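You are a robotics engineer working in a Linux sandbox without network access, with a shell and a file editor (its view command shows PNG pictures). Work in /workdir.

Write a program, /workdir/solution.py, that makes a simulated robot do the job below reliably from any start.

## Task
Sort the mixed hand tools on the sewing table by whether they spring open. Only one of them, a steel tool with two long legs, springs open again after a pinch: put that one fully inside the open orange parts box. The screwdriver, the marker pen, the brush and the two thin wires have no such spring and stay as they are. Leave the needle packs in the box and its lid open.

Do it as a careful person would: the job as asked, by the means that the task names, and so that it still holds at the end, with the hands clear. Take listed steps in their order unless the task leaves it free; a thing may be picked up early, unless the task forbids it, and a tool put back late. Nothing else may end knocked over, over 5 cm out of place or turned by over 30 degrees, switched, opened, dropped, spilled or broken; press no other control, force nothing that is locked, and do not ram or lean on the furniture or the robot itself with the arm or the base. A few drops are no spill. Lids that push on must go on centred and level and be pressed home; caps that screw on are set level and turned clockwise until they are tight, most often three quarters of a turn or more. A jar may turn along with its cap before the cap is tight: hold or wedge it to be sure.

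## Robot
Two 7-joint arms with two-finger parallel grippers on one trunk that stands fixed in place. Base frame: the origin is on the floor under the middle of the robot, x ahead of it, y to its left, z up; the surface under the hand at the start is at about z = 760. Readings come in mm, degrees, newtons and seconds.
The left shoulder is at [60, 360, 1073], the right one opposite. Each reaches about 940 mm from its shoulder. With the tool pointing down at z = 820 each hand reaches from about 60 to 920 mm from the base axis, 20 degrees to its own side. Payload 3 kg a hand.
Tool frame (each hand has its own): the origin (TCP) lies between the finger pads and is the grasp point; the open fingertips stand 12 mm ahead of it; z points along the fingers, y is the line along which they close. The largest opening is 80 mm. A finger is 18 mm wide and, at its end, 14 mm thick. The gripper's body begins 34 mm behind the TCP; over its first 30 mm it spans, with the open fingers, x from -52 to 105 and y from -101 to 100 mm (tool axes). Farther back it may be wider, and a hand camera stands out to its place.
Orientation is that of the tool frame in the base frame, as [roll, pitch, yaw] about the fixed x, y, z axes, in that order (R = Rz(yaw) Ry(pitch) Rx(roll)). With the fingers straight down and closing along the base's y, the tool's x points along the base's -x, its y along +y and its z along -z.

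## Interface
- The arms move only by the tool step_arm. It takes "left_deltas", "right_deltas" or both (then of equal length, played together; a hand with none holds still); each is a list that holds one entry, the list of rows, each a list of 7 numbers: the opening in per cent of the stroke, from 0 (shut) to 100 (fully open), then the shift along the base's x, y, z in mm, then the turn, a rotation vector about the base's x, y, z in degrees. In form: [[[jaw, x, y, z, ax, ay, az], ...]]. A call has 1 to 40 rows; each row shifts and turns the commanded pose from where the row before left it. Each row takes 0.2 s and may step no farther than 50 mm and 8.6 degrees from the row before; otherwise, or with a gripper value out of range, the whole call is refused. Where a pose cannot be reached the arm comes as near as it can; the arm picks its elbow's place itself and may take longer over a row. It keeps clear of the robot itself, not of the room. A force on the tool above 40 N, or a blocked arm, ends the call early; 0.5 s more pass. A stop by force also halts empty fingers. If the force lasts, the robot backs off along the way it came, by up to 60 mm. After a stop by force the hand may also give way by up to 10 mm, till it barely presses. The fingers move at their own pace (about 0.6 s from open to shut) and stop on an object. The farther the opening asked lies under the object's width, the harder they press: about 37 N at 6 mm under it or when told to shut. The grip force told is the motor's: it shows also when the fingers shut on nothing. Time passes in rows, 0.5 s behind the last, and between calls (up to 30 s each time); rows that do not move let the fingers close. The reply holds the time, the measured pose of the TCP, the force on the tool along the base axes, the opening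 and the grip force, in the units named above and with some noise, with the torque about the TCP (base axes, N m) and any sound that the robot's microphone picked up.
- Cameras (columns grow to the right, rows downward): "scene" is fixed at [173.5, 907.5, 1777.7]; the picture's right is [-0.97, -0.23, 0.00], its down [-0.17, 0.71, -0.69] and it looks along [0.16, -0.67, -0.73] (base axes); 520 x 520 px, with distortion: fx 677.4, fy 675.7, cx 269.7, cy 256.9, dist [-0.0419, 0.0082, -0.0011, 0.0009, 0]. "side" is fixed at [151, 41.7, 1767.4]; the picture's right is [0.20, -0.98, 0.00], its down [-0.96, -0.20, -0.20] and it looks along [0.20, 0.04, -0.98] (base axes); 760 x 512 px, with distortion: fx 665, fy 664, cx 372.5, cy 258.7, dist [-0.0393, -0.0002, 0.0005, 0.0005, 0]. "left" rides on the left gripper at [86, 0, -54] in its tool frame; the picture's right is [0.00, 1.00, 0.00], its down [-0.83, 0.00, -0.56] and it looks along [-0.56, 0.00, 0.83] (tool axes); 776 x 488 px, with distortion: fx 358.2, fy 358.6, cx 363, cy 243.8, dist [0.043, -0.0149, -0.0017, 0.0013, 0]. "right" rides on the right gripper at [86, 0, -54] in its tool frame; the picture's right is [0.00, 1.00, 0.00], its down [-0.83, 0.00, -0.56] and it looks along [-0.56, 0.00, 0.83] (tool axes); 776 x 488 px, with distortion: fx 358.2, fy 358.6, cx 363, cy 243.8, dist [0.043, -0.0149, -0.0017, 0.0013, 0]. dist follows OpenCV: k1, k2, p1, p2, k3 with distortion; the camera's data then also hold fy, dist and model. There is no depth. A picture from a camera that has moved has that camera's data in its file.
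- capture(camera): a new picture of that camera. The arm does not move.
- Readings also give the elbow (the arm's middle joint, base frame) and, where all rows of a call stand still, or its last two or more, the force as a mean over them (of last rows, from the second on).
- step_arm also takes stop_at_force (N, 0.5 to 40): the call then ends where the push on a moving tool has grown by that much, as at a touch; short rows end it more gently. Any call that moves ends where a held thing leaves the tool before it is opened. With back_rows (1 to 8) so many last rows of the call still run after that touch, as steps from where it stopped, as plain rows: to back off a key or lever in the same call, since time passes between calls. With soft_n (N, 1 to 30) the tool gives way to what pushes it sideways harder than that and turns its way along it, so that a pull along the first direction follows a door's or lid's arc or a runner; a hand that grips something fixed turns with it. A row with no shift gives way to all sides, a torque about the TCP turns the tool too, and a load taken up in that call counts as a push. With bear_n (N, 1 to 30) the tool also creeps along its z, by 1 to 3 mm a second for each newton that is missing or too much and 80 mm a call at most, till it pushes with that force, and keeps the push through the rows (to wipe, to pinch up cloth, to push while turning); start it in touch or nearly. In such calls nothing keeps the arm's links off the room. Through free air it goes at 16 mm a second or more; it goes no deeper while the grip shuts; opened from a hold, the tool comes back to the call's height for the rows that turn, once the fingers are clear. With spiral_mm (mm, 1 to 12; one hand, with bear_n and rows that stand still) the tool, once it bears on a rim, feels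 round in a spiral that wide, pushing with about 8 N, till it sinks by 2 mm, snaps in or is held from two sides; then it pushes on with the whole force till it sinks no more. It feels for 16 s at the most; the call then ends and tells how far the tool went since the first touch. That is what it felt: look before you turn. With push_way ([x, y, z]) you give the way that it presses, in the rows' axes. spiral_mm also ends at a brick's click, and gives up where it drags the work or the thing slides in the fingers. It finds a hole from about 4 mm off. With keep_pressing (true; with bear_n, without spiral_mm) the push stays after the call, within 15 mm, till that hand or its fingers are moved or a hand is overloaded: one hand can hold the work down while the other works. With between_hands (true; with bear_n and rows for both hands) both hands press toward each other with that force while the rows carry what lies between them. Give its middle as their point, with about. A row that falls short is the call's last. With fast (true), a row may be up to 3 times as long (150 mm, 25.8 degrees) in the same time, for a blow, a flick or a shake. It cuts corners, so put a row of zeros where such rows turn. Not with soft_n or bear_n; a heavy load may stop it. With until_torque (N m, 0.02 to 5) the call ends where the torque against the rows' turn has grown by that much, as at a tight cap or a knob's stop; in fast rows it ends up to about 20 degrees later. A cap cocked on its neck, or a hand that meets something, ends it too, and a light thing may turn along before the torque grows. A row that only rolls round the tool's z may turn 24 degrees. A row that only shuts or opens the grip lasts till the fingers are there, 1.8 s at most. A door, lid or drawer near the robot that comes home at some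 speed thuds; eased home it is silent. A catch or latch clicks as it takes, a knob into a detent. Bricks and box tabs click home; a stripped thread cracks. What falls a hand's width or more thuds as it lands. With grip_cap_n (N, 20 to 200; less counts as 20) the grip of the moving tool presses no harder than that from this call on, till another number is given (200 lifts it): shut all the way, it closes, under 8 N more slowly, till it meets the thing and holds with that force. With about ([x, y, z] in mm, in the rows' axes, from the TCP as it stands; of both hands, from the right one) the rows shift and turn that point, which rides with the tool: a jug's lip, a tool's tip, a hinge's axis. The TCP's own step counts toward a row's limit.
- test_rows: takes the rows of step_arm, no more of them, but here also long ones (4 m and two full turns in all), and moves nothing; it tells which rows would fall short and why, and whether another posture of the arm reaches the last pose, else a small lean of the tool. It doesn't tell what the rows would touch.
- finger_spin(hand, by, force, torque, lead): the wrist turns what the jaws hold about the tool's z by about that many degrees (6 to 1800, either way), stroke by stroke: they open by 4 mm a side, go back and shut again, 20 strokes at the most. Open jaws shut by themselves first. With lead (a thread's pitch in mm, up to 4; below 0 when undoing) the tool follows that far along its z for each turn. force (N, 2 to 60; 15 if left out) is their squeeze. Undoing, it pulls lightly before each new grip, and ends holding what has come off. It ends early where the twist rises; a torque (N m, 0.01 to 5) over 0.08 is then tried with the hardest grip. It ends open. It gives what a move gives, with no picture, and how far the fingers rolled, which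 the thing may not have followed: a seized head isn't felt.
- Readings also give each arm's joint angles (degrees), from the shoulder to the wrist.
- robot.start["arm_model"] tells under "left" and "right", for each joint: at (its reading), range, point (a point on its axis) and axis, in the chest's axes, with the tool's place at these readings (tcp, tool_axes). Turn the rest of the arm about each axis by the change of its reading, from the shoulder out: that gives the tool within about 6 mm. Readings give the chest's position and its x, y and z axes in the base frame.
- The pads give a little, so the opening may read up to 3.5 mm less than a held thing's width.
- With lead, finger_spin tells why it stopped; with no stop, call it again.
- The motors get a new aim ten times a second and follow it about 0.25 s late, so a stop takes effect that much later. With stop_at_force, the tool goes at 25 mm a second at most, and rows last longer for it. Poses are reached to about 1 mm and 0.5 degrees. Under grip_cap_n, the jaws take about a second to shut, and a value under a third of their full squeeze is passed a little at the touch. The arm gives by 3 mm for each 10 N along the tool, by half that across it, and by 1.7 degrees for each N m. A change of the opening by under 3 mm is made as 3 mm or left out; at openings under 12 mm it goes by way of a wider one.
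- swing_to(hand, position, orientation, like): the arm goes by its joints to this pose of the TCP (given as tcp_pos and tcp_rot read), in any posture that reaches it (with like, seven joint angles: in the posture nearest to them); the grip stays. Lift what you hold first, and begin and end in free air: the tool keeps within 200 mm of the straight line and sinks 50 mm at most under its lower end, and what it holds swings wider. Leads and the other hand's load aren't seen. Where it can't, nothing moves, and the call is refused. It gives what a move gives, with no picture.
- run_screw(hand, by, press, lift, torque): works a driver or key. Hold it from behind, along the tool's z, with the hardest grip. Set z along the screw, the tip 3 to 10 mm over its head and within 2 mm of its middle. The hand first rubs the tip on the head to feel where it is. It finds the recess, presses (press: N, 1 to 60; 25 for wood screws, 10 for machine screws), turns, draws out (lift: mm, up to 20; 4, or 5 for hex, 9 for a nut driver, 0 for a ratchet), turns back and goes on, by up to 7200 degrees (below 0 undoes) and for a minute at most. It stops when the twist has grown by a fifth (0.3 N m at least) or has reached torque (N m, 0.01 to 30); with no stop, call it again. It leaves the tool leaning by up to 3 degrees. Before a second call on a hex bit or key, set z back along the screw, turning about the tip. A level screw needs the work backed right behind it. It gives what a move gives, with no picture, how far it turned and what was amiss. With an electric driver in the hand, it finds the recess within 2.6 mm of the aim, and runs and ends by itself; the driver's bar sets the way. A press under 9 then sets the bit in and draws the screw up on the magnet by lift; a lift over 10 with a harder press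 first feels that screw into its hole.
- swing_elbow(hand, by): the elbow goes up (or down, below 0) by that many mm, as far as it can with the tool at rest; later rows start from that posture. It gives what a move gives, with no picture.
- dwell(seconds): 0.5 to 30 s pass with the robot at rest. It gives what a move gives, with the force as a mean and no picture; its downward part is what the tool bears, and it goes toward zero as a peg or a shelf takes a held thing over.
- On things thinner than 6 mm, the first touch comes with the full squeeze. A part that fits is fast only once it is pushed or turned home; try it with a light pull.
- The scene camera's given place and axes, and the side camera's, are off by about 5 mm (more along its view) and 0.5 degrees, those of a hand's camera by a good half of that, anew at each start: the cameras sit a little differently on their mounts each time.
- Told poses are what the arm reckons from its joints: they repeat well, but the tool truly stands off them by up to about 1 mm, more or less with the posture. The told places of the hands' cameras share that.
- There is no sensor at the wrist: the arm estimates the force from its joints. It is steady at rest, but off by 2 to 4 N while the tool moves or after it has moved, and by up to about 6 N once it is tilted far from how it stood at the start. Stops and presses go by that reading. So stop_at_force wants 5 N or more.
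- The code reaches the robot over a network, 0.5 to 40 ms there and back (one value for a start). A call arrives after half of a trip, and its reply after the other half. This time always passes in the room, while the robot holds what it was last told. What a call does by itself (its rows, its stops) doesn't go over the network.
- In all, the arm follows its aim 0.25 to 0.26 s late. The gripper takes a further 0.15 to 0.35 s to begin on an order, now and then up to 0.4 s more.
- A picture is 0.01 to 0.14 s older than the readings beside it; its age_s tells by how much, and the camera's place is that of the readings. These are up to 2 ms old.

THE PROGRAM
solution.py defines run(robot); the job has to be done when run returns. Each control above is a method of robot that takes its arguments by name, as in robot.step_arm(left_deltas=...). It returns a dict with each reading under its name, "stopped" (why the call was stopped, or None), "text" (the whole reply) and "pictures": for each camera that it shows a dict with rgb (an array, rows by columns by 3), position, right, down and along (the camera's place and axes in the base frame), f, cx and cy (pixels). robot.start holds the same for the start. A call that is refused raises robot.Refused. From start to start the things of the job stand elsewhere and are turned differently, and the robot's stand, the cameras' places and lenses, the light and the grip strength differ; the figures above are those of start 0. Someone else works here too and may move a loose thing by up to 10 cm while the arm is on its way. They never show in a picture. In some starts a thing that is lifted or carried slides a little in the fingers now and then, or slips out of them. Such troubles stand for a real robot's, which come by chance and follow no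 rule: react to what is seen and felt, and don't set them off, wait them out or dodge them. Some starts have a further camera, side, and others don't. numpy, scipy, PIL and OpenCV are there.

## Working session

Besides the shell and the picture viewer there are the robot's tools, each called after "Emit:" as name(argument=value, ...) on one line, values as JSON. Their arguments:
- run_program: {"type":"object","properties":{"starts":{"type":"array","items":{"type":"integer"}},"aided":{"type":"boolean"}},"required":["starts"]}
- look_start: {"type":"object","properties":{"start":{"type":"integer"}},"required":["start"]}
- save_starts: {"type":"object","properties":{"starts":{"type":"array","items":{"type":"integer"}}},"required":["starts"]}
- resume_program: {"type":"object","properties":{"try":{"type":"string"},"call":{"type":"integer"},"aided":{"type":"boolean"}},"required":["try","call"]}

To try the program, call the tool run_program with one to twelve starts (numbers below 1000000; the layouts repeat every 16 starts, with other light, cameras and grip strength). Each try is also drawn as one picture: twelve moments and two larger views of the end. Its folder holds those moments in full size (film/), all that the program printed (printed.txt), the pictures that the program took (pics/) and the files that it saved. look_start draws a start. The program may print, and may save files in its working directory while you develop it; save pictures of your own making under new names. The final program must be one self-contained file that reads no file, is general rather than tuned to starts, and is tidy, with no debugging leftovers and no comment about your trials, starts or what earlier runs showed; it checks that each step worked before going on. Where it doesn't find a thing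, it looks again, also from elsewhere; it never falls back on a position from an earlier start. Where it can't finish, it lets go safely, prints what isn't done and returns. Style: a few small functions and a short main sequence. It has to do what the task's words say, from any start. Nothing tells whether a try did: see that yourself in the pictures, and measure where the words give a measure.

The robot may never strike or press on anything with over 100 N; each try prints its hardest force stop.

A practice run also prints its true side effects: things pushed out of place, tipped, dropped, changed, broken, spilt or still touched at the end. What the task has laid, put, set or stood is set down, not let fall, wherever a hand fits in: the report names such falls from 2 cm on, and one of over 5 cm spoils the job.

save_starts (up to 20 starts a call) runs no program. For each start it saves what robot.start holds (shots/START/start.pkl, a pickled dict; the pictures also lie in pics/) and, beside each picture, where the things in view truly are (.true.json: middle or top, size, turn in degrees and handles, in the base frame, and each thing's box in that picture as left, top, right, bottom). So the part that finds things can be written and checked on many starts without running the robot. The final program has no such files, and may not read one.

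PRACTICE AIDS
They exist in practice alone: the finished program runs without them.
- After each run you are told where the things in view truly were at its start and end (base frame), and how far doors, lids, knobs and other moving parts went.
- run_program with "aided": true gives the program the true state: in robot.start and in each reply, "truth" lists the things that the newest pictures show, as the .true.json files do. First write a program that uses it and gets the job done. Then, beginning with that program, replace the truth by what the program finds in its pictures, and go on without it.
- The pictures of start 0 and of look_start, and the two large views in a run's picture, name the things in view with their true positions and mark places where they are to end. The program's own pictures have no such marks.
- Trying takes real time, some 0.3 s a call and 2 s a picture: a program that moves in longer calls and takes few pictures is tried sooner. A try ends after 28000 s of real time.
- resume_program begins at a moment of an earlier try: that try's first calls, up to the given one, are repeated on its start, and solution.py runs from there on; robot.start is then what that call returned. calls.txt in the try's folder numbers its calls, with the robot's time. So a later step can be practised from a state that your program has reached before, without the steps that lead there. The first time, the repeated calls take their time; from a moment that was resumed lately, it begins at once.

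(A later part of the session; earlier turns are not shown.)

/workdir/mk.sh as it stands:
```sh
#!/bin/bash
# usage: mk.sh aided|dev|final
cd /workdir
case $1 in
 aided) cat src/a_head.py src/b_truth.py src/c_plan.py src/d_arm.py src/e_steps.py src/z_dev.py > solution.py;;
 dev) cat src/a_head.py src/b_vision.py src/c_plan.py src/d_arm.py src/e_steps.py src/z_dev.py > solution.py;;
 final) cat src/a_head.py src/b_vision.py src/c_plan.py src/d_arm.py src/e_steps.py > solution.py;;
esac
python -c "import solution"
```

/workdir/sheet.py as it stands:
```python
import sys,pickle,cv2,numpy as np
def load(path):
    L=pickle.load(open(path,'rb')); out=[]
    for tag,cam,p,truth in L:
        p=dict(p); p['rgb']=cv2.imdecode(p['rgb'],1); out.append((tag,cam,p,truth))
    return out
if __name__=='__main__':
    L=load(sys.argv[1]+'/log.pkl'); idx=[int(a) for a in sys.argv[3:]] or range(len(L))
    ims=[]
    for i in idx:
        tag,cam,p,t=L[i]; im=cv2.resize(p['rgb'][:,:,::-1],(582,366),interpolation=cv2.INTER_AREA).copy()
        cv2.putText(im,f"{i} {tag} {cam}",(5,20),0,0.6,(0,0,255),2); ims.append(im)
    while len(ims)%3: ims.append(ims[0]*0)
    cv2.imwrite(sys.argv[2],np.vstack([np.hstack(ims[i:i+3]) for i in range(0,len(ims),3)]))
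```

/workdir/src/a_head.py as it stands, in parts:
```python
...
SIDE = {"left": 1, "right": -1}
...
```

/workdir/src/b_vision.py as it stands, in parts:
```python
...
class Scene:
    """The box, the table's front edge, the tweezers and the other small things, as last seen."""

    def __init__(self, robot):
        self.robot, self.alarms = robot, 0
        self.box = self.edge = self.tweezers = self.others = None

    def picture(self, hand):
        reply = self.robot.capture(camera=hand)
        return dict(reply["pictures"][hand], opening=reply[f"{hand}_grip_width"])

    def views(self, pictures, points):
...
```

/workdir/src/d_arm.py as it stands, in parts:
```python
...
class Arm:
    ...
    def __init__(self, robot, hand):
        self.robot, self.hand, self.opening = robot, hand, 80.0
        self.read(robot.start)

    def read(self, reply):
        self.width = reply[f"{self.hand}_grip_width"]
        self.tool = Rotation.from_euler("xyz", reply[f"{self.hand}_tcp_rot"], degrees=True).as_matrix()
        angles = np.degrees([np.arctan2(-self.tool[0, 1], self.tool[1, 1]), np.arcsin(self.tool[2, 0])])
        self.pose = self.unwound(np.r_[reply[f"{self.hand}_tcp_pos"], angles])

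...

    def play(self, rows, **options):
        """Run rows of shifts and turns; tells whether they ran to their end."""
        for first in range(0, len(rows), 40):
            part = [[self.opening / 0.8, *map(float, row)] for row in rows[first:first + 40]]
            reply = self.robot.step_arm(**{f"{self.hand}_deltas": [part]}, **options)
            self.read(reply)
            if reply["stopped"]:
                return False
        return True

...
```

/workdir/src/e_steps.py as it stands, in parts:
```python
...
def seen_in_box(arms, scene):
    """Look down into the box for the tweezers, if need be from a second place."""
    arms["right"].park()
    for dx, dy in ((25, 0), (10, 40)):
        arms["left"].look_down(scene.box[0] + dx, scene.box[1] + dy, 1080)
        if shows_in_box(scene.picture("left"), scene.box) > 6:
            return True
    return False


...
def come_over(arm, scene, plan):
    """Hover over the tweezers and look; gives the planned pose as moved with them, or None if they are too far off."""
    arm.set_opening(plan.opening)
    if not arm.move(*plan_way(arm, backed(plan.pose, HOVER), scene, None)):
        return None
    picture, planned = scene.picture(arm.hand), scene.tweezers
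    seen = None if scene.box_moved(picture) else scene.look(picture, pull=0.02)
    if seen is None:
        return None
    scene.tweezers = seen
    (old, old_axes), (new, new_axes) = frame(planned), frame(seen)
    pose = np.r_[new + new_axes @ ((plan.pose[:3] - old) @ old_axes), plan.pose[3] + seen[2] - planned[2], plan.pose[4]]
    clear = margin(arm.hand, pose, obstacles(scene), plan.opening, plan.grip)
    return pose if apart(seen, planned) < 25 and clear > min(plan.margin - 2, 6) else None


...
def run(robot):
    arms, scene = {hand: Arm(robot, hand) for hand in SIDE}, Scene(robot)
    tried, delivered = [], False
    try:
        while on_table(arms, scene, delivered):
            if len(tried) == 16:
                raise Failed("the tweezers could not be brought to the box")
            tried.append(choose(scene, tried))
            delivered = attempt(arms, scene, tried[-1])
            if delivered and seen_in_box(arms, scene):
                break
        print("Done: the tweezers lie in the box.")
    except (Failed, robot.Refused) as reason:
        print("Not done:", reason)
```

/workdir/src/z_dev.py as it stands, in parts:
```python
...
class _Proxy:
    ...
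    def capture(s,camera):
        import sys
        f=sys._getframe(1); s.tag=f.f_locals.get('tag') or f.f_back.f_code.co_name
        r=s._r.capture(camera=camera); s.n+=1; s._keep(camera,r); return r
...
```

Emit:
run_program(starts=[48,49,50,52], aided=true)

```text
start 48: the program ran to its end; ended at 3 s after 3 calls; force stops 0; side effects: none; picture: runs/011_start48/film.png
truly, at the start (base frame, mm): tweezers middle [409.0, -123.0, 764.0], turned -83.0 degrees; parts box middle [468.0, 230.0, 796.0], turned 59.0 degrees; machine thread middle [858.0, -285.0, 1065.0]; lamp head middle [802.0, -22.0, 1086.0], turned to 0.0 degrees (shut -50.0, open 50.0); machine thread middle [892.0, -257.0, 1065.0]; parts box lid middle [379.0, 284.0, 901.0], turned to 115.0 degrees (shut 0.0, open 115.0); lower looper tension knob middle [808.0, -195.0, 937.0], turned to 0.0 degrees (shut -120.0, open 120.0); needle magnet middle [854.0, -265.0, 988.0], turned -70.0 degrees; upper looper tension knob middle [808.0, -163.0, 937.0], turned to 0.0 degrees (shut -120.0, open 120.0); lamp neck middle [897.0, -132.0, 1052.0], turned to 0.0 degrees (shut -25.0, open 70.0); right needle tension knob middle [808.0, -131.0, 937.0], turned to 0.0 degrees (shut -120.0, open 120.0); machine thread middle [930.0, -197.0, 1075.0]; left needle tension knob middle [808.0, -99.0, 937.0], turned to 0.0 degrees (shut -120.0, open 120.0); needle pack middle [491.0, 274.0, 767.0], turned 79.0 degrees; lamp button middle [917.0, -253.0, 1009.0], slid to -0.0 (shut 0.0, open 2.0); machine thread middle [951.0, -152.0, 1075.0]
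truly, at the end (base frame, mm): tweezers middle [409.0, -123.0, 764.0], turned -83.0 degrees; parts box middle [468.0, 230.0, 796.0], turned 59.0 degrees; lamp head middle [802.0, -22.0, 1086.0], turned to 0.0 degrees (shut -50.0, open 50.0); parts box lid middle [379.0, 284.0, 901.0], turned to 115.0 degrees (shut 0.0, open 115.0); upper looper tension knob middle [808.0, -163.0, 937.0], turned to 0.0 degrees (shut -120.0, open 120.0); right needle tension knob middle [808.0, -131.0, 937.0], turned to 0.0 degrees (shut -120.0, open 120.0); lower looper tension knob middle [808.0, -195.0, 937.0], turned to 0.0 degrees (shut -120.0, open 120.0); left needle tension knob middle [808.0, -99.0, 937.0], turned to 0.0 degrees (shut -120.0, open 120.0); lamp neck middle [897.0, -132.0, 1052.0], turned to 0.0 degrees (shut -25.0, open 70.0); needle pack middle [468.0, 230.0, 767.0], turned 71.0 degrees; threading wire middle [581.0, -152.0, 762.0], turned -90.0 degrees; needle pack middle [491.0, 274.0, 767.0], turned 79.0 degrees; marker pen middle [450.0, -150.0, 769.0], turned -90.0 degrees; needle pack middle [445.0, 185.0, 767.0], turned 63.0 degrees; machine thread middle [951.0, -152.0, 1075.0]; oil plug middle [924.0, -105.0, 996.0], turned -90.0 degrees
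truly, parts that move: lamp head turns from -50 (shut) to 50 (open) degrees: 0 at the start, 0 to 0 on the way, 0 at the end; parts box lid turns from 0 (shut) to 115 (open) degrees: 115 at the start, 115 to 115 on the way, 115 at the end; lower looper tension knob turns from -120 (shut) to 120 (open) degrees: 0 at the start, 0 to 0 on the way, 0 at the end; upper looper tension knob turns from -120 (shut) to 120 (open) degrees: 0 at the start, 0 to 0 on the way, 0 at the end; lamp neck turns from -25 (shut) to 70 (open) degrees: 0 at the start, 0 to 0 on the way, 0 at the end; right needle tension knob turns from -120 (shut) to 120 (open) degrees: 0 at the start, 0 to 0 on the way, 0 at the end; left needle tension knob turns from -120 (shut) to 120 (open) degrees: 0 at the start, 0 to 0 on the way, 0 at the end; lamp button slides from 0 (shut) to 2 (open) mm: -0 at the start, -0 to -0 on the way, -0 at the end
CRASH

start 49: the program ran to its end; ended at 3 s after 3 calls; force stops 0; side effects: none; picture: runs/011_start49/film.png
truly, at the start (base frame, mm): tweezers middle [672.0, -110.0, 764.0], turned -4.0 degrees; parts box middle [523.0, 73.0, 796.0], turned -85.0 degrees; parts box lid middle [627.0, 82.0, 901.0], turned to 115.0 degrees (shut 0.0, open 115.0); needle pack middle [515.0, 122.0, 767.0], turned -81.0 degrees; lamp head middle [852.0, -122.0, 1086.0], turned to 0.0 degrees (shut -50.0, open 50.0); marker pen middle [500.0, -250.0, 769.0], turned -90.0 degrees; needle pack middle [523.0, 73.0, 767.0], turned -73.0 degrees; threading wire middle [631.0, -252.0, 762.0], turned -90.0 degrees; upper looper tension knob middle [858.0, -263.0, 937.0], turned to 0.0 degrees (shut -120.0, open 120.0); right needle tension knob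 middle [858.0, -231.0, 937.0], turned to 0.0 degrees (shut -120.0, open 120.0); lower looper tension knob middle [858.0, -295.0, 937.0], turned to 0.0 degrees (shut -120.0, open 120.0); left needle tension knob middle [858.0, -199.0, 937.0], turned to 0.0 degrees (shut -120.0, open 120.0); needle pack middle [531.0, 24.0, 767.0], turned -65.0 degrees; lint brush middle [630.0, -367.0, 763.0], turned -20.0 degrees; needle magnet middle [904.0, -365.0, 988.0], turned -70.0 degrees; tweezers arm middle [669.0, -115.0, 764.0], turned to -0.0 degrees (shut 0.0, open 4.0)
truly, at the end (base frame, mm): tweezers middle [672.0, -110.0, 764.0], turned -4.0 degrees; parts box middle [523.0, 73.0, 796.0], turned -85.0 degrees; parts box lid middle [627.0, 82.0, 901.0], turned to 115.0 degrees (shut 0.0, open 115.0); lamp head middle [852.0, -122.0, 1086.0], turned to 0.0 degrees (shut -50.0, open 50.0); left needle tension knob middle [858.0, -199.0, 937.0], turned to 0.0 degrees (shut -120.0, open 120.0); right needle tension knob middle [858.0, -231.0, 937.0], turned to 0.0 degrees (shut -120.0, open 120.0); upper looper tension knob middle [858.0, -263.0, 937.0], turned to 0.0 degrees (shut -120.0, open 120.0); needle pack middle [515.0, 122.0, 767.0], turned -81.0 degrees; marker pen middle [500.0, -250.0, 769.0], turned -90.0 degrees; lower looper tension knob middle [858.0, -295.0, 937.0], turned to 0.0 degrees (shut -120.0, open 120.0); needle pack middle [523.0, 73.0, 767.0], turned -73.0 degrees; tweezers arm middle [669.0, -115.0, 764.0], turned to -0.0 degrees (shut 0.0, open 4.0); threading wire middle [631.0, -252.0, 762.0], turned -90.0 degrees; needle pack middle [531.0, 24.0, 767.0], turned -65.0 degrees
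truly, parts that move: parts box lid turns from 0 (shut) to 115 (open) degrees: 115 at the start, 115 to 115 on the way, 115 at the end; lamp head turns from -50 (shut) to 50 (open) degrees: 0 at the start, 0 to 0 on the way, 0 at the end; upper looper tension knob turns from -120 (shut) to 120 (open) degrees: 0 at the start, 0 to 0 on the way, 0 at the end; right needle tension knob turns from -120 (shut) to 120 (open) degrees: 0 at the start, 0 to 0 on the way, 0 at the end; lower looper tension knob turns from -120 (shut) to 120 (open) degrees: 0 at the start, 0 to 0 on the way, 0 at the end; left needle tension knob turns from -120 (shut) to 120 (open) degrees: 0 at the start, 0 to 0 on the way, 0 at the end; tweezers arm turns from 0 (shut) to 4 (open) degrees: -0 at the start, -0 to -0 on the way, -0 at the end
CRASH

start 50: the program ran to its end; ended at 3 s after 3 calls; force stops 0; side effects: none; picture: runs/011_start50/film.png
truly, at the start (base frame, mm): tweezers middle [601.0, 103.0, 764.0], turned -169.0 degrees; parts box middle [507.0, 287.0, 796.0], turned 170.0 degrees; parts box lid middle [489.0, 184.0, 901.0], turned to 115.0 degrees (shut 0.0, open 115.0); marker pen middle [450.0, -200.0, 769.0], turned -90.0 degrees; needle pack middle [457.0, 292.0, 767.0], turned -170.0 degrees; needle pack middle [507.0, 287.0, 767.0], turned -178.0 degrees; threading wire middle [581.0, -202.0, 762.0], turned -90.0 degrees; needle pack middle [557.0, 282.0, 767.0], turned 174.0 degrees; lamp head middle [802.0, -72.0, 1086.0], turned to 0.0 degrees (shut -50.0, open 50.0); tweezers arm middle [602.0, 109.0, 764.0], turned to -0.0 degrees (shut 0.0, open 4.0); left needle tension knob middle [808.0, -149.0, 937.0], turned to 0.0 degrees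 (shut -120.0, open 120.0); right needle tension knob middle [808.0, -181.0, 937.0], turned to 0.0 degrees (shut -120.0, open 120.0); lint brush middle [580.0, -317.0, 763.0], turned -20.0 degrees
truly, at the end (base frame, mm): tweezers middle [601.0, 103.0, 764.0], turned -169.0 degrees; parts box middle [507.0, 287.0, 796.0], turned 170.0 degrees; parts box lid middle [489.0, 184.0, 901.0], turned to 115.0 degrees (shut 0.0, open 115.0); lamp head middle [802.0, -72.0, 1086.0], turned to 0.0 degrees (shut -50.0, open 50.0); left needle tension knob middle [808.0, -149.0, 937.0], turned to 0.0 degrees (shut -120.0, open 120.0); right needle tension knob middle [808.0, -181.0, 937.0], turned to 0.0 degrees (shut -120.0, open 120.0); upper looper tension knob middle [808.0, -213.0, 937.0], turned to 0.0 degrees (shut -120.0, open 120.0); lower looper tension knob middle [808.0, -245.0, 937.0], turned to 0.0 degrees (shut -120.0, open 120.0); lamp neck middle [897.0, -182.0, 1052.0], turned to 0.0 degrees (shut -25.0, open 70.0); needle pack middle [557.0, 282.0, 767.0], turned 174.0 degrees; needle pack middle [507.0, 287.0, 767.0], turned -178.0 degrees; foot pressure screw middle [908.0, -60.0, 1006.0], turned to 0.0 degrees (shut -180.0, open 180.0); threading wire middle [581.0, -202.0, 762.0], turned -90.0 degrees; marker pen middle [450.0, -200.0, 769.0], turned -90.0 degrees; needle pack middle [457.0, 292.0, 767.0], turned -170.0 degrees; oil plug middle [924.0, -155.0, 996.0], turned -90.0 degrees
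truly, parts that move: parts box lid turns from 0 (shut) to 115 (open) degrees: 115 at the start, 115 to 115 on the way, 115 at the end; lamp head turns from -50 (shut) to 50 (open) degrees: 0 at the start, 0 to 0 on the way, 0 at the end; tweezers arm turns from 0 (shut) to 4 (open) degrees: -0 at the start, -0 to -0 on the way, -0 at the end; left needle tension knob turns from -120 (shut) to 120 (open) degrees: 0 at the start, 0 to 0 on the way, 0 at the end; right needle tension knob turns from -120 (shut) to 120 (open) degrees: 0 at the start, 0 to 0 on the way, 0 at the end; upper looper tension knob turns from -120 (shut) to 120 (open) degrees: 0 at the start, 0 to 0 on the way, 0 at the end; lower looper tension knob turns from -120 (shut) to 120 (open) degrees: 0 at the start, 0 to 0 on the way, 0 at the end; lamp neck turns from -25 (shut) to 70 (open) degrees: 0 at the start, 0 to 0 on the way, 0 at the end
CRASH

start 52: the program ran to its end; ended at 3 s after 3 calls; force stops 0; side effects: none; picture: runs/011_start52/film.png
truly, at the start (base frame, mm): tweezers middle [535.0, -83.0, 764.0], turned 4.0 degrees; parts box middle [561.0, 78.0, 796.0], turned -123.0 degrees; parts box lid middle [649.0, 22.0, 901.0], turned to 115.0 degrees (shut 0.0, open 115.0); marker pen middle [500.0, -200.0, 769.0], turned -90.0 degrees; lint brush middle [630.0, -317.0, 763.0], turned -20.0 degrees; lower looper tension knob middle [858.0, -245.0, 937.0], turned to 0.0 degrees (shut -120.0, open 120.0); cross screwdriver middle [580.0, -450.0, 775.0], turned -90.0 degrees; threading wire middle [631.0, -202.0, 762.0], turned -90.0 degrees; upper looper tension knob middle [858.0, -213.0, 937.0], turned to 0.0 degrees (shut -120.0, open 120.0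); machine thread middle [908.0, -335.0, 1065.0]; right needle tension knob middle [858.0, -181.0, 937.0], turned to 0.0 degrees (shut -120.0, open 120.0); needle pack middle [585.0, 122.0, 767.0], turned -119.0 degrees; needle magnet middle [904.0, -315.0, 988.0], turned -70.0 degrees; left needle tension knob middle [858.0, -149.0, 937.0], turned to 0.0 degrees (shut -120.0, open 120.0); needle pack middle [561.0, 78.0, 767.0], turned -111.0 degrees; tweezers arm middle [533.0, -88.0, 764.0], turned to -0.0 degrees (shut 0.0, open 4.0)
truly, at the end (base frame, mm): tweezers middle [535.0, -83.0, 764.0], turned 4.0 degrees; parts box middle [561.0, 78.0, 796.0], turned -123.0 degrees; lamp head middle [852.0, -72.0, 1086.0], turned to 0.0 degrees (shut -50.0, open 50.0); parts box lid middle [649.0, 22.0, 901.0], turned to 115.0 degrees (shut 0.0, open 115.0); left needle tension knob middle [858.0, -149.0, 937.0], turned to 0.0 degrees (shut -120.0, open 120.0); right needle tension knob middle [858.0, -181.0, 937.0], turned to 0.0 degrees (shut -120.0, open 120.0); upper looper tension knob middle [858.0, -213.0, 937.0], turned to 0.0 degrees (shut -120.0, open 120.0); lower looper tension knob middle [858.0, -245.0, 937.0], turned to 0.0 degrees (shut -120.0, open 120.0); marker pen middle [500.0, -200.0, 769.0], turned -90.0 degrees; tweezers arm middle [533.0, -88.0, 764.0], turned to -0.0 degrees (shut 0.0, open 4.0); needle pack middle [585.0, 122.0, 767.0], turned -119.0 degrees; threading wire middle [631.0, -202.0, 762.0], turned -90.0 degrees; needle pack middle [561.0, 78.0, 767.0], turned -111.0 degrees; lamp neck middle [947.0, -182.0, 1052.0], turned to 0.0 degrees (shut -25.0, open 70.0); needle pack middle [537.0, 34.0, 767.0], turned -103.0 degrees
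truly, parts that move: parts box lid turns from 0 (shut) to 115 (open) degrees: 115 at the start, 115 to 115 on the way, 115 at the end; lower looper tension knob turns from -120 (shut) to 120 (open) degrees: 0 at the start, 0 to 0 on the way, 0 at the end; upper looper tension knob turns from -120 (shut) to 120 (open) degrees: 0 at the start, 0 to 0 on the way, 0 at the end; right needle tension knob turns from -120 (shut) to 120 (open) degrees: 0 at the start, 0 to 0 on the way, 0 at the end; left needle tension knob turns from -120 (shut) to 120 (open) degrees: 0 at the start, 0 to 0 on the way, 0 at the end; tweezers arm turns from 0 (shut) to 4 (open) degrees: -0 at the start, -0 to -0 on the way, -0 at the end; lamp head turns from -50 (shut) to 50 (open) degrees: 0 at the start, 0 to 0 on the way, 0 at the end; lamp neck turns from -25 (shut) to 70 (open) degrees: 0 at the start, 0 to 0 on the way, 0 at the end
CRASH
```

```bash
cd /workdir && cat runs/011_start48/out.txt; python -V
```

```text
PIC 4 on_table left call 3 TRUE [409.0, -123.0, 764.0] -83.0 0 box [468.0, 230.0] 59.0
Traceback (most recent call last):
  File "solution.py", line 724, in run
    try: _run(p)
         ~~~~^^^
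  File "solution.py", line 688, in run
    while on_table(arms, scene, delivered):
          ~~~~~~~~^^^^^^^^^^^^^^^^^^^^^^^^
  File "solution.py", line 589, in on_table
    pictures += [scene.picture(hand) for hand in SIDE]
                 ~~~~~~~~~~~~~^^^^^^
  File "solution.py", line 291, in picture
    return dict(reply["pictures"][hand], opening=reply[f"{hand}_grip_width"])
                                                 ~~~~~^^^^^^^^^^^^^^^^^^^^^^
KeyError: 'left_grip_width'

cpu 0.05071737899999995
Python 3.13.15
```

```bash
cd /workdir && python - <<'EOF'
v=open('src/b_vision.py').read()
v=v.replace('''    def __init__(self, robot):
        self.robot, self.alarms = robot, 0
        self.box = self.edge = self.tweezers = self.others = None

    def picture(self, hand):
        reply = self.robot.capture(camera=hand)
        return dict(reply["pictures"][hand], opening=reply[f"{hand}_grip_width"])
''','''    def __init__(self):
        self.box = self.edge = self.tweezers = self.others = None
        self.alarms = 0
''')
open('src/b_vision.py','w').write(v)
d=open('src/d_arm.py').read()
d=d.replace('''    def play(self''','''    def picture(self):
        return dict(self.robot.capture(camera=self.hand)["pictures"][self.hand], opening=self.width)

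    def play(self''')
open('src/d_arm.py','w').write(d)
e=open('src/e_steps.py').read()
e=e.replace('scene.picture("left")','arms["left"].picture()').replace('[scene.picture(hand) for hand in SIDE]','[arm.picture() for arm in arms.values()]').replace('scene.picture(arm.hand)','arm.picture()').replace('Scene(robot)','Scene()')
open('src/e_steps.py','w').write(e)
EOF
./mk.sh dev
```

```text
(no output)
```

Emit:
run_program(starts=[50], aided=true)

```text
start 50: the program ran to its end; ended at 94 s after 40 calls; force stops 0; side effects: none; picture: runs/012_start50/film.png
truly, at the start (base frame, mm): tweezers middle [601.0, 103.0, 764.0], turned -169.0 degrees; parts box middle [507.0, 287.0, 796.0], turned 170.0 degrees; parts box lid middle [489.0, 184.0, 901.0], turned to 115.0 degrees (shut 0.0, open 115.0); marker pen middle [450.0, -200.0, 769.0], turned -90.0 degrees; needle pack middle [457.0, 292.0, 767.0], turned -170.0 degrees; needle pack middle [507.0, 287.0, 767.0], turned -178.0 degrees; threading wire middle [581.0, -202.0, 762.0], turned -90.0 degrees; needle pack middle [557.0, 282.0, 767.0], turned 174.0 degrees; lamp head middle [802.0, -72.0, 1086.0], turned to 0.0 degrees (shut -50.0, open 50.0); tweezers arm middle [602.0, 109.0, 764.0], turned to -0.0 degrees (shut 0.0, open 4.0); left needle tension knob middle [808.0, -149.0, 937.0], turned to 0.0 degrees (shut -120.0, open 120.0); right needle tension knob middle [808.0, -181.0, 937.0], turned to 0.0 degrees (shut -120.0, open 120.0); lint brush middle [580.0, -317.0, 763.0], turned -20.0 degrees
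truly, at the end (base frame, mm): tweezers middle [504.0, 292.0, 775.0], turned 36.0 degrees; parts box middle [507.0, 287.0, 796.0], turned 170.0 degrees; parts box lid middle [489.0, 184.0, 901.0], turned to 115.0 degrees (shut 0.0, open 115.0); tweezers arm middle [506.0, 286.0, 775.0], turned to -0.0 degrees (shut 0.0, open 4.0); needle pack middle [507.0, 287.0, 767.0], turned -178.0 degrees; needle pack middle [557.0, 282.0, 767.0], turned 174.0 degrees; needle pack middle [457.0, 292.0, 767.0], turned -170.0 degrees; shirt front piece middle [815.0, 230.0, 763.0], its own corners [[691.0, 349.0, 763.0], [725.0, 118.0, 763.0], [981.0, 168.0, 761.0], [877.0, 322.0, 765.0]], 100% lying open; cross screwdriver middle [530.0, -450.0, 775.0], turned -90.0 degrees
truly, parts that move: parts box lid turns from 0 (shut) to 115 (open) degrees: 115 at the start, 115 to 115 on the way, 115 at the end; lamp head turns from -50 (shut) to 50 (open) degrees: 0 at the start, 0 to 0 on the way, 0 at the end; tweezers arm turns from 0 (shut) to 4 (open) degrees: -0 at the start, -0 to 4.4 on the way, -0 at the end; left needle tension knob turns from -120 (shut) to 120 (open) degrees: 0 at the start, 0 to 0 on the way, 0 at the end; right needle tension knob turns from -120 (shut) to 120 (open) degrees: 0 at the start, 0 to 0 on the way, 0 at the end; upper looper tension knob turns from -120 (shut) to 120 (open) degrees: 0 at the start, 0 to 0 on the way, 0 at the end; lower looper tension knob turns from -120 (shut) to 120 (open) degrees: 0 at the start, 0 to 0 on the way, 0 at the end; lamp neck turns from -25 (shut) to 70 (open) degrees: 0 at the start, 0 to 0 on the way, 0 at the end
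```

```bash
cd /workdir && cat runs/012_start50/out.txt | tr -s ' '; python sheet.py runs/012_start50 v/a.png 4 5 6 7 8 9 10 11 12 13
```

```text
PIC 4 on_table left call 3 TRUE [601.0, 103.0, 764.0] -169.0 0 box [507.0, 287.0] 170.0
PIC 5 on_table right call 4 TRUE [601.0, 103.0, 764.0] -169.0 0 box [507.0, 287.0] 170.0
find_box [507.3 287. 170.3]
find_edge 372.00
best_bar (73.57 [600.3 110.1 12. ])
choose s27 m18 right [580. 109.2 781.7 72. -15. ] o0 None [ -0. -80. 0.]
PIC 6 come_over right call 8 TRUE [601.0, 103.0, 764.0] -169.0 0 box [507.0, 287.0] 170.0
box_mismatch 0.00
best_bar (79.56 [596.7 107.4 10. ])
best_bar (54.21 [597.7 107.6 11. ])
come_over [577.4 107.1 781.7 71. -15. ] [570.9 82.5 888.5 71.8 -15. ] w 0.0
PIC 7 touch_down right call 10 TRUE [601.0, 103.0, 764.0] -169.0 0 box [507.0, 287.0] 170.0
best_bar (79.53 [597.6 108.6 9. ])
best_bar (55.74 [597.6 108.6 10. ])
touch_down True [578.2 107.4 782.2 70.9 -15. ] w 0.0
slide None [579. 28.8 781.5 71.5 -15.1] w 0.0
PIC 8 on_table left call 18 TRUE [602.0, 26.0, 764.0] -169.0 0 box [507.0, 287.0] 170.0
PIC 9 on_table right call 19 TRUE [602.0, 26.0, 764.0] -169.0 0 box [507.0, 287.0] 170.0
find_box [507.2 287.2 170.3]
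find_edge 372.00
best_bar (74.97 [601.7 31.6 12. ])
choose s19 m29 left [570.2 23.5 773.6 222. 14. ] o48 (98, 14) None
PIC 10 come_over left call 23 TRUE [602.0, 26.0, 764.0] -169.0 0 box [507.0, 287.0] 170.0
box_mismatch 0.00
best_bar (77.65 [595.9 29.6 10. ])
best_bar (58.44 [598.6 26. 10. ])
come_over [566.8 18.9 773.6 220. 14. ] [ 549.6 5.2 879.3 -138.4 14. ] w 47.9
PIC 11 touch_down left call 25 TRUE [602.0, 26.0, 764.0] -169.0 0 box [507.0, 287.0] 170.0
best_bar (73.66 [595.2 27.2 14. ])
best_bar (54.47 [595.2 27.2 14. ])
touch_down True [ 566.2 18.9 774. -139.7 14. ] w 47.9
pinch True [ 559. 13.2 813.5 -139.7 14. ] w 4.6
PIC 12 deliver left call 33 TRUE [505.0, 289.0, 893.0] 33.0 14 box [507.0, 287.0] 170.0
box_mismatch 0.00
set_down True [530.5 306.5 801.5 35.6 0.2] w 14.4
deliver True [530.5 306.5 801.5 35.6 0.2] w 14.4
PIC 13 seen_in_box left call 40 TRUE [504.0, 292.0, 775.0] 36.0 0 box [507.0, 287.0] 170.0
best_bar (21.23 [506. 288.8 218.3])
seen_in_box True
Done: the tweezers lie in the box.
cpu 19.250143966
```

View /workdir/v/a.png

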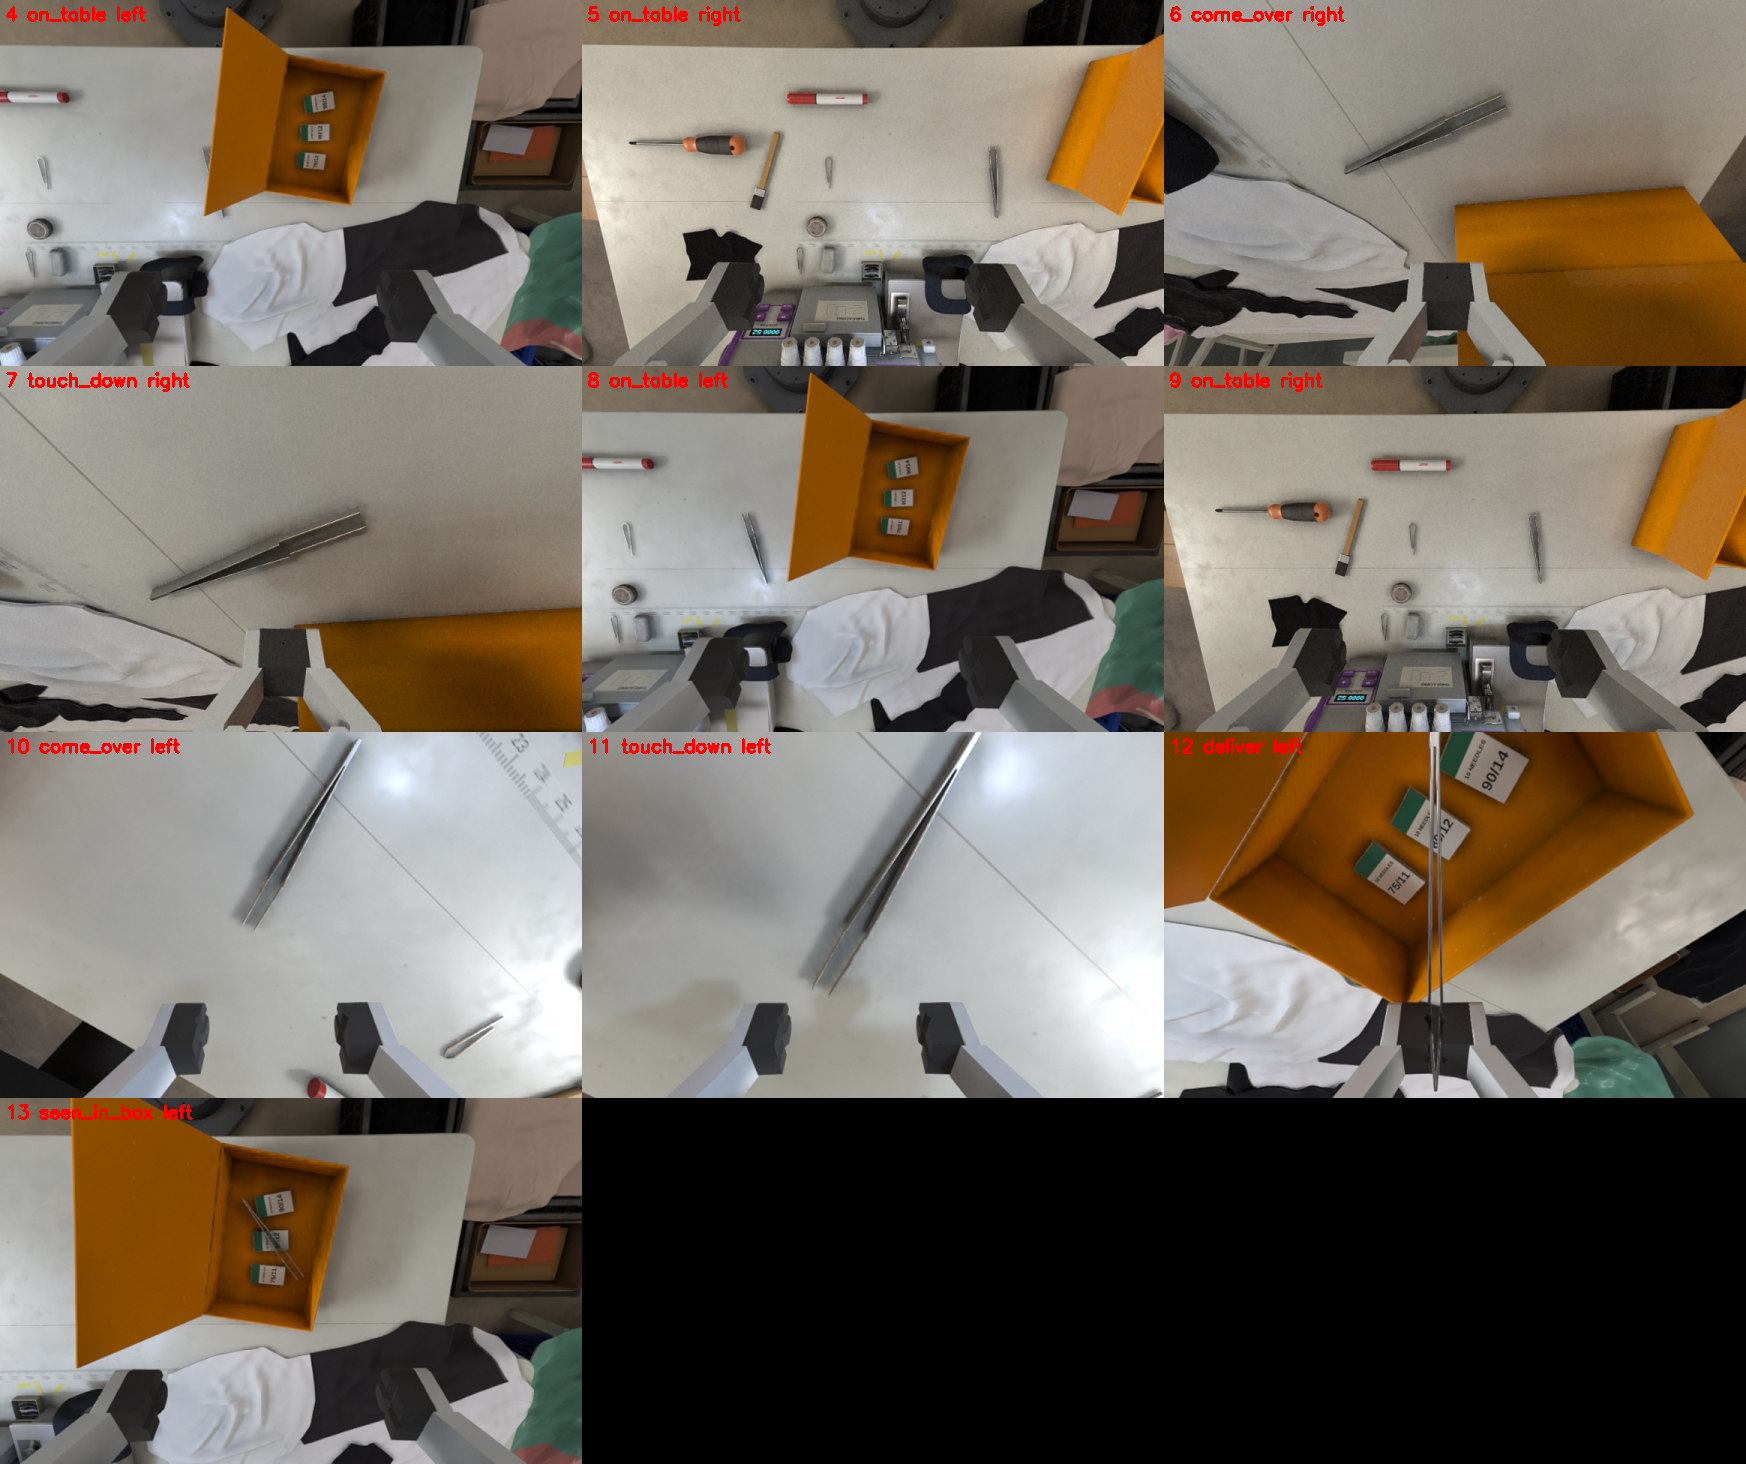

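Emit:
run_program(starts=[48,49,51,52,53,54,55,56,57,58,59,60], aided=true)

```text
start 48: the program ran to its end; ended at 50 s after 24 calls; force stops 0; side effects: none; picture: runs/013_start48/film.png
truly, at the start (base frame, mm): tweezers middle [409.0, -123.0, 764.0], turned -83.0 degrees; parts box middle [468.0, 230.0, 796.0], turned 59.0 degrees; machine thread middle [858.0, -285.0, 1065.0]; lamp head middle [802.0, -22.0, 1086.0], turned to 0.0 degrees (shut -50.0, open 50.0); machine thread middle [892.0, -257.0, 1065.0]; parts box lid middle [379.0, 284.0, 901.0], turned to 115.0 degrees (shut 0.0, open 115.0); lower looper tension knob middle [808.0, -195.0, 937.0], turned to 0.0 degrees (shut -120.0, open 120.0); needle magnet middle [854.0, -265.0, 988.0], turned -70.0 degrees; upper looper tension knob middle [808.0, -163.0, 937.0], turned to 0.0 degrees (shut -120.0, open 120.0); lamp neck middle [897.0, -132.0, 1052.0], turned to 0.0 degrees (shut -25.0, open 70.0); right needle tension knob middle [808.0, -131.0, 937.0], turned to 0.0 degrees (shut -120.0, open 120.0); machine thread middle [930.0, -197.0, 1075.0]; left needle tension knob middle [808.0, -99.0, 937.0], turned to 0.0 degrees (shut -120.0, open 120.0); needle pack middle [491.0, 274.0, 767.0], turned 79.0 degrees; lamp button middle [917.0, -253.0, 1009.0], slid to -0.0 (shut 0.0, open 2.0); machine thread middle [951.0, -152.0, 1075.0]
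truly, at the end (base frame, mm): tweezers middle [464.0, 225.0, 775.0], turned -167.0 degrees; parts box middle [468.0, 230.0, 796.0], turned 59.0 degrees; parts box lid middle [379.0, 284.0, 901.0], turned to 115.0 degrees (shut 0.0, open 115.0); tweezers arm middle [465.0, 232.0, 775.0], turned to -0.0 degrees (shut 0.0, open 4.0); needle pack middle [468.0, 230.0, 767.0], turned 70.0 degrees; needle pack middle [491.0, 274.0, 767.0], turned 79.0 degrees; needle pack middle [445.0, 185.0, 767.0], turned 63.0 degrees; lamp head middle [802.0, -22.0, 1086.0], turned to 0.0 degrees (shut -50.0, open 50.0); collar middle [783.0, 81.0, 802.0], its own corners [[768.0, 107.0, 761.0], [751.0, 36.0, 771.0], [818.0, 34.0, 826.0], [838.0, 124.0, 763.0]], 67% lying open
truly, parts that move: lamp head turns from -50 (shut) to 50 (open) degrees: 0 at the start, 0 to 0 on the way, 0 at the end; parts box lid turns from 0 (shut) to 115 (open) degrees: 115 at the start, 115 to 115 on the way, 115 at the end; lower looper tension knob turns from -120 (shut) to 120 (open) degrees: 0 at the start, 0 to 0 on the way, 0 at the end; upper looper tension knob turns from -120 (shut) to 120 (open) degrees: 0 at the start, 0 to 0 on the way, 0 at the end; lamp neck turns from -25 (shut) to 70 (open) degrees: 0 at the start, 0 to 0 on the way, 0 at the end; right needle tension knob turns from -120 (shut) to 120 (open) degrees: 0 at the start, 0 to 0 on the way, 0 at the end; left needle tension knob turns from -120 (shut) to 120 (open) degrees: 0 at the start, 0 to 0 on the way, 0 at the end; lamp button slides from 0 (shut) to 2 (open) mm: -0 at the start, -0 to -0 on the way, -0 at the end

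start 49: the program ran to its end; ended at 61 s after 25 calls; force stops 0; side effects: none; picture: runs/013_start49/film.png
truly, at the start (base frame, mm): tweezers middle [672.0, -110.0, 764.0], turned -4.0 degrees; parts box middle [523.0, 73.0, 796.0], turned -85.0 degrees; parts box lid middle [627.0, 82.0, 901.0], turned to 115.0 degrees (shut 0.0, open 115.0); needle pack middle [515.0, 122.0, 767.0], turned -81.0 degrees; lamp head middle [852.0, -122.0, 1086.0], turned to 0.0 degrees (shut -50.0, open 50.0); marker pen middle [500.0, -250.0, 769.0], turned -90.0 degrees; needle pack middle [523.0, 73.0, 767.0], turned -73.0 degrees; threading wire middle [631.0, -252.0, 762.0], turned -90.0 degrees; upper looper tension knob middle [858.0, -263.0, 937.0], turned to 0.0 degrees (shut -120.0, open 120.0); right needle tension knob middle [858.0, -231.0, 937.0], turned to 0.0 degrees (shut -120.0, open 120.0); lower looper tension knob middle [858.0, -295.0, 937.0], turned to 0.0 degrees (shut -120.0, open 120.0); left needle tension knob middle [858.0, -199.0, 937.0], turned to 0.0 degrees (shut -120.0, open 120.0); needle pack middle [531.0, 24.0, 767.0], turned -65.0 degrees; lint brush middle [630.0, -367.0, 763.0], turned -20.0 degrees; needle magnet middle [904.0, -365.0, 988.0], turned -70.0 degrees; tweezers arm middle [669.0, -115.0, 764.0], turned to -0.0 degrees (shut 0.0, open 4.0)
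truly, at the end (base frame, mm): tweezers middle [528.0, 67.0, 773.0], turned -121.0 degrees; parts box middle [524.0, 74.0, 796.0], turned -85.0 degrees; parts box lid middle [627.0, 83.0, 901.0], turned to 115.0 degrees (shut 0.0, open 115.0); tweezers arm middle [530.0, 69.0, 779.0], turned to -0.0 degrees (shut 0.0, open 4.0); needle pack middle [523.0, 74.0, 767.0], turned -73.0 degrees; needle pack middle [532.0, 24.0, 767.0], turned -65.0 degrees; needle pack middle [516.0, 123.0, 767.0], turned -81.0 degrees; lamp head middle [852.0, -122.0, 1086.0], turned to 0.0 degrees (shut -50.0, open 50.0); collar middle [833.0, -19.0, 802.0], its own corners [[818.0, 7.0, 761.0], [801.0, -64.0, 771.0], [868.0, -66.0, 826.0], [888.0, 24.0, 763.0]], 67% lying open; left needle tension knob middle [858.0, -199.0, 937.0], turned to 0.0 degrees (shut -120.0, open 120.0); cross screwdriver middle [580.0, -500.0, 775.0], turned -90.0 degrees; needle bar middle [891.0, -116.0, 876.0], slid to 0.0 (shut 0.0, open 20.0)
truly, parts that move: parts box lid turns from 0 (shut) to 115 (open) degrees: 115 at the start, 115 to 115 on the way, 115 at the end; lamp head turns from -50 (shut) to 50 (open) degrees: 0 at the start, 0 to 0 on the way, 0 at the end; upper looper tension knob turns from -120 (shut) to 120 (open) degrees: 0 at the start, 0 to 0 on the way, 0 at the end; right needle tension knob turns from -120 (shut) to 120 (open) degrees: 0 at the start, 0 to 0 on the way, 0 at the end; lower looper tension knob turns from -120 (shut) to 120 (open) degrees: 0 at the start, 0 to 0 on the way, 0 at the end; left needle tension knob turns from -120 (shut) to 120 (open) degrees: 0 at the start, 0 to 0 on the way, 0 at the end; tweezers arm turns from 0 (shut) to 4 (open) degrees: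 -0 at the start, -0 to 4.4 on the way, -0 at the end; needle bar slides from 0 (shut) to 20 (open) mm: 0 at the start, 0 to 0 on the way, 0 at the end

start 51: the program ran to its end; ended at 85 s after 36 calls; force stops 0; side effects: none; picture: runs/013_start51/film.png
truly, at the start (base frame, mm): tweezers middle [425.0, -23.0, 764.0], turned -171.0 degrees; parts box middle [483.0, 203.0, 796.0], turned -104.0 degrees; lamp head middle [802.0, -72.0, 1086.0], turned to 0.0 degrees (shut -50.0, open 50.0); right needle tension knob middle [808.0, -181.0, 937.0], turned to 0.0 degrees (shut -120.0, open 120.0); left needle tension knob middle [808.0, -149.0, 937.0], turned to 0.0 degrees (shut -120.0, open 120.0); upper looper tension knob middle [808.0, -213.0, 937.0], turned to 0.0 degrees (shut -120.0, open 120.0); lower looper tension knob middle [808.0, -245.0, 937.0], turned to 0.0 degrees (shut -120.0, open 120.0); lamp neck middle [897.0, -182.0, 1052.0], turned to 0.0 degrees (shut -25.0, open 70.0); needle magnet middle [854.0, -315.0, 988.0], turned -70.0 degrees; machine thread middle [858.0, -335.0, 1065.0]; looper cover middle [817.0, -184.0, 845.0], turned to -0.0 degrees (shut 0.0, open 80.0); machine thread middle [892.0, -307.0, 1065.0]; needle bar middle [841.0, -66.0, 876.0], slid to 0.0 (shut 0.0, open 20.0); elastic roll middle [688.0, -226.0, 766.0], turned -90.0 degrees; foot pressure screw middle [908.0, -60.0, 1006.0], turned to 0.0 degrees (shut -180.0, open 180.0); threading wire middle [581.0, -202.0, 762.0], turned -90.0 degrees
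truly, at the end (base frame, mm): tweezers middle [480.0, 199.0, 775.0], turned -148.0 degrees; parts box middle [483.0, 203.0, 796.0], turned -104.0 degrees; parts box lid middle [584.0, 177.0, 901.0], turned to 115.0 degrees (shut 0.0, open 115.0); tweezers arm middle [479.0, 206.0, 775.0], turned to -0.0 degrees (shut 0.0, open 4.0); needle pack middle [483.0, 203.0, 767.0], turned -92.0 degrees; needle pack middle [492.0, 252.0, 767.0], turned -100.0 degrees; needle pack middle [474.0, 154.0, 767.0], turned -84.0 degrees; lamp head middle [802.0, -72.0, 1086.0], turned to 0.0 degrees (shut -50.0, open 50.0); collar middle [783.0, 31.0, 802.0], its own corners [[768.0, 57.0, 761.0], [751.0, -14.0, 771.0], [818.0, -16.0, 826.0], [838.0, 74.0, 763.0]], 67% lying open; cross screwdriver middle [530.0, -450.0, 775.0], turned -90.0 degrees; shirt front piece middle [815.0, 230.0, 763.0], its own corners [[691.0, 349.0, 763.0], [725.0, 117.0, 763.0], [981.0, 167.0, 761.0], [877.0, 322.0, 765.0]], 100% lying open
truly, parts that move: lamp head turns from -50 (shut) to 50 (open) degrees: 0 at the start, 0 to 0 on the way, 0 at the end; right needle tension knob turns from -120 (shut) to 120 (open) degrees: 0 at the start, 0 to 0 on the way, 0 at the end; left needle tension knob turns from -120 (shut) to 120 (open) degrees: 0 at the start, 0 to 0 on the way, 0 at the end; upper looper tension knob turns from -120 (shut) to 120 (open) degrees: 0 at the start, 0 to 0 on the way, 0 at the end; lower looper tension knob turns from -120 (shut) to 120 (open) degrees: 0 at the start, 0 to 0 on the way, 0 at the end; lamp neck turns from -25 (shut) to 70 (open) degrees: 0 at the start, 0 to 0 on the way, 0 at the end; looper cover turns from 0 (shut) to 80 (open) degrees: -0 at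 the start, -0 to -0 on the way, -0 at the end; needle bar slides from 0 (shut) to 20 (open) mm: 0 at the start, 0 to 0 on the way, 0 at the end

start 52: the program ran to its end; ended at 132 s after 54 calls; force stops 0; side effects: none; picture: runs/013_start52/film.png
truly, at the start (base frame, mm): tweezers middle [535.0, -83.0, 764.0], turned 4.0 degrees; parts box middle [561.0, 78.0, 796.0], turned -123.0 degrees; parts box lid middle [649.0, 22.0, 901.0], turned to 115.0 degrees (shut 0.0, open 115.0); marker pen middle [500.0, -200.0, 769.0], turned -90.0 degrees; lint brush middle [630.0, -317.0, 763.0], turned -20.0 degrees; lower looper tension knob middle [858.0, -245.0, 937.0], turned to 0.0 degrees (shut -120.0, open 120.0); cross screwdriver middle [580.0, -450.0, 775.0], turned -90.0 degrees; threading wire middle [631.0, -202.0, 762.0], turned -90.0 degrees; upper looper tension knob middle [858.0, -213.0, 937.0], turned to 0.0 degrees (shut -120.0, open 120.0); machine thread middle [908.0, -335.0, 1065.0]; right needle tension knob middle [858.0, -181.0, 937.0], turned to 0.0 degrees (shut -120.0, open 120.0); needle pack middle [585.0, 122.0, 767.0], turned -119.0 degrees; needle magnet middle [904.0, -315.0, 988.0], turned -70.0 degrees; left needle tension knob middle [858.0, -149.0, 937.0], turned to 0.0 degrees (shut -120.0, open 120.0); needle pack middle [561.0, 78.0, 767.0], turned -111.0 degrees; tweezers arm middle [533.0, -88.0, 764.0], turned to -0.0 degrees (shut 0.0, open 4.0)
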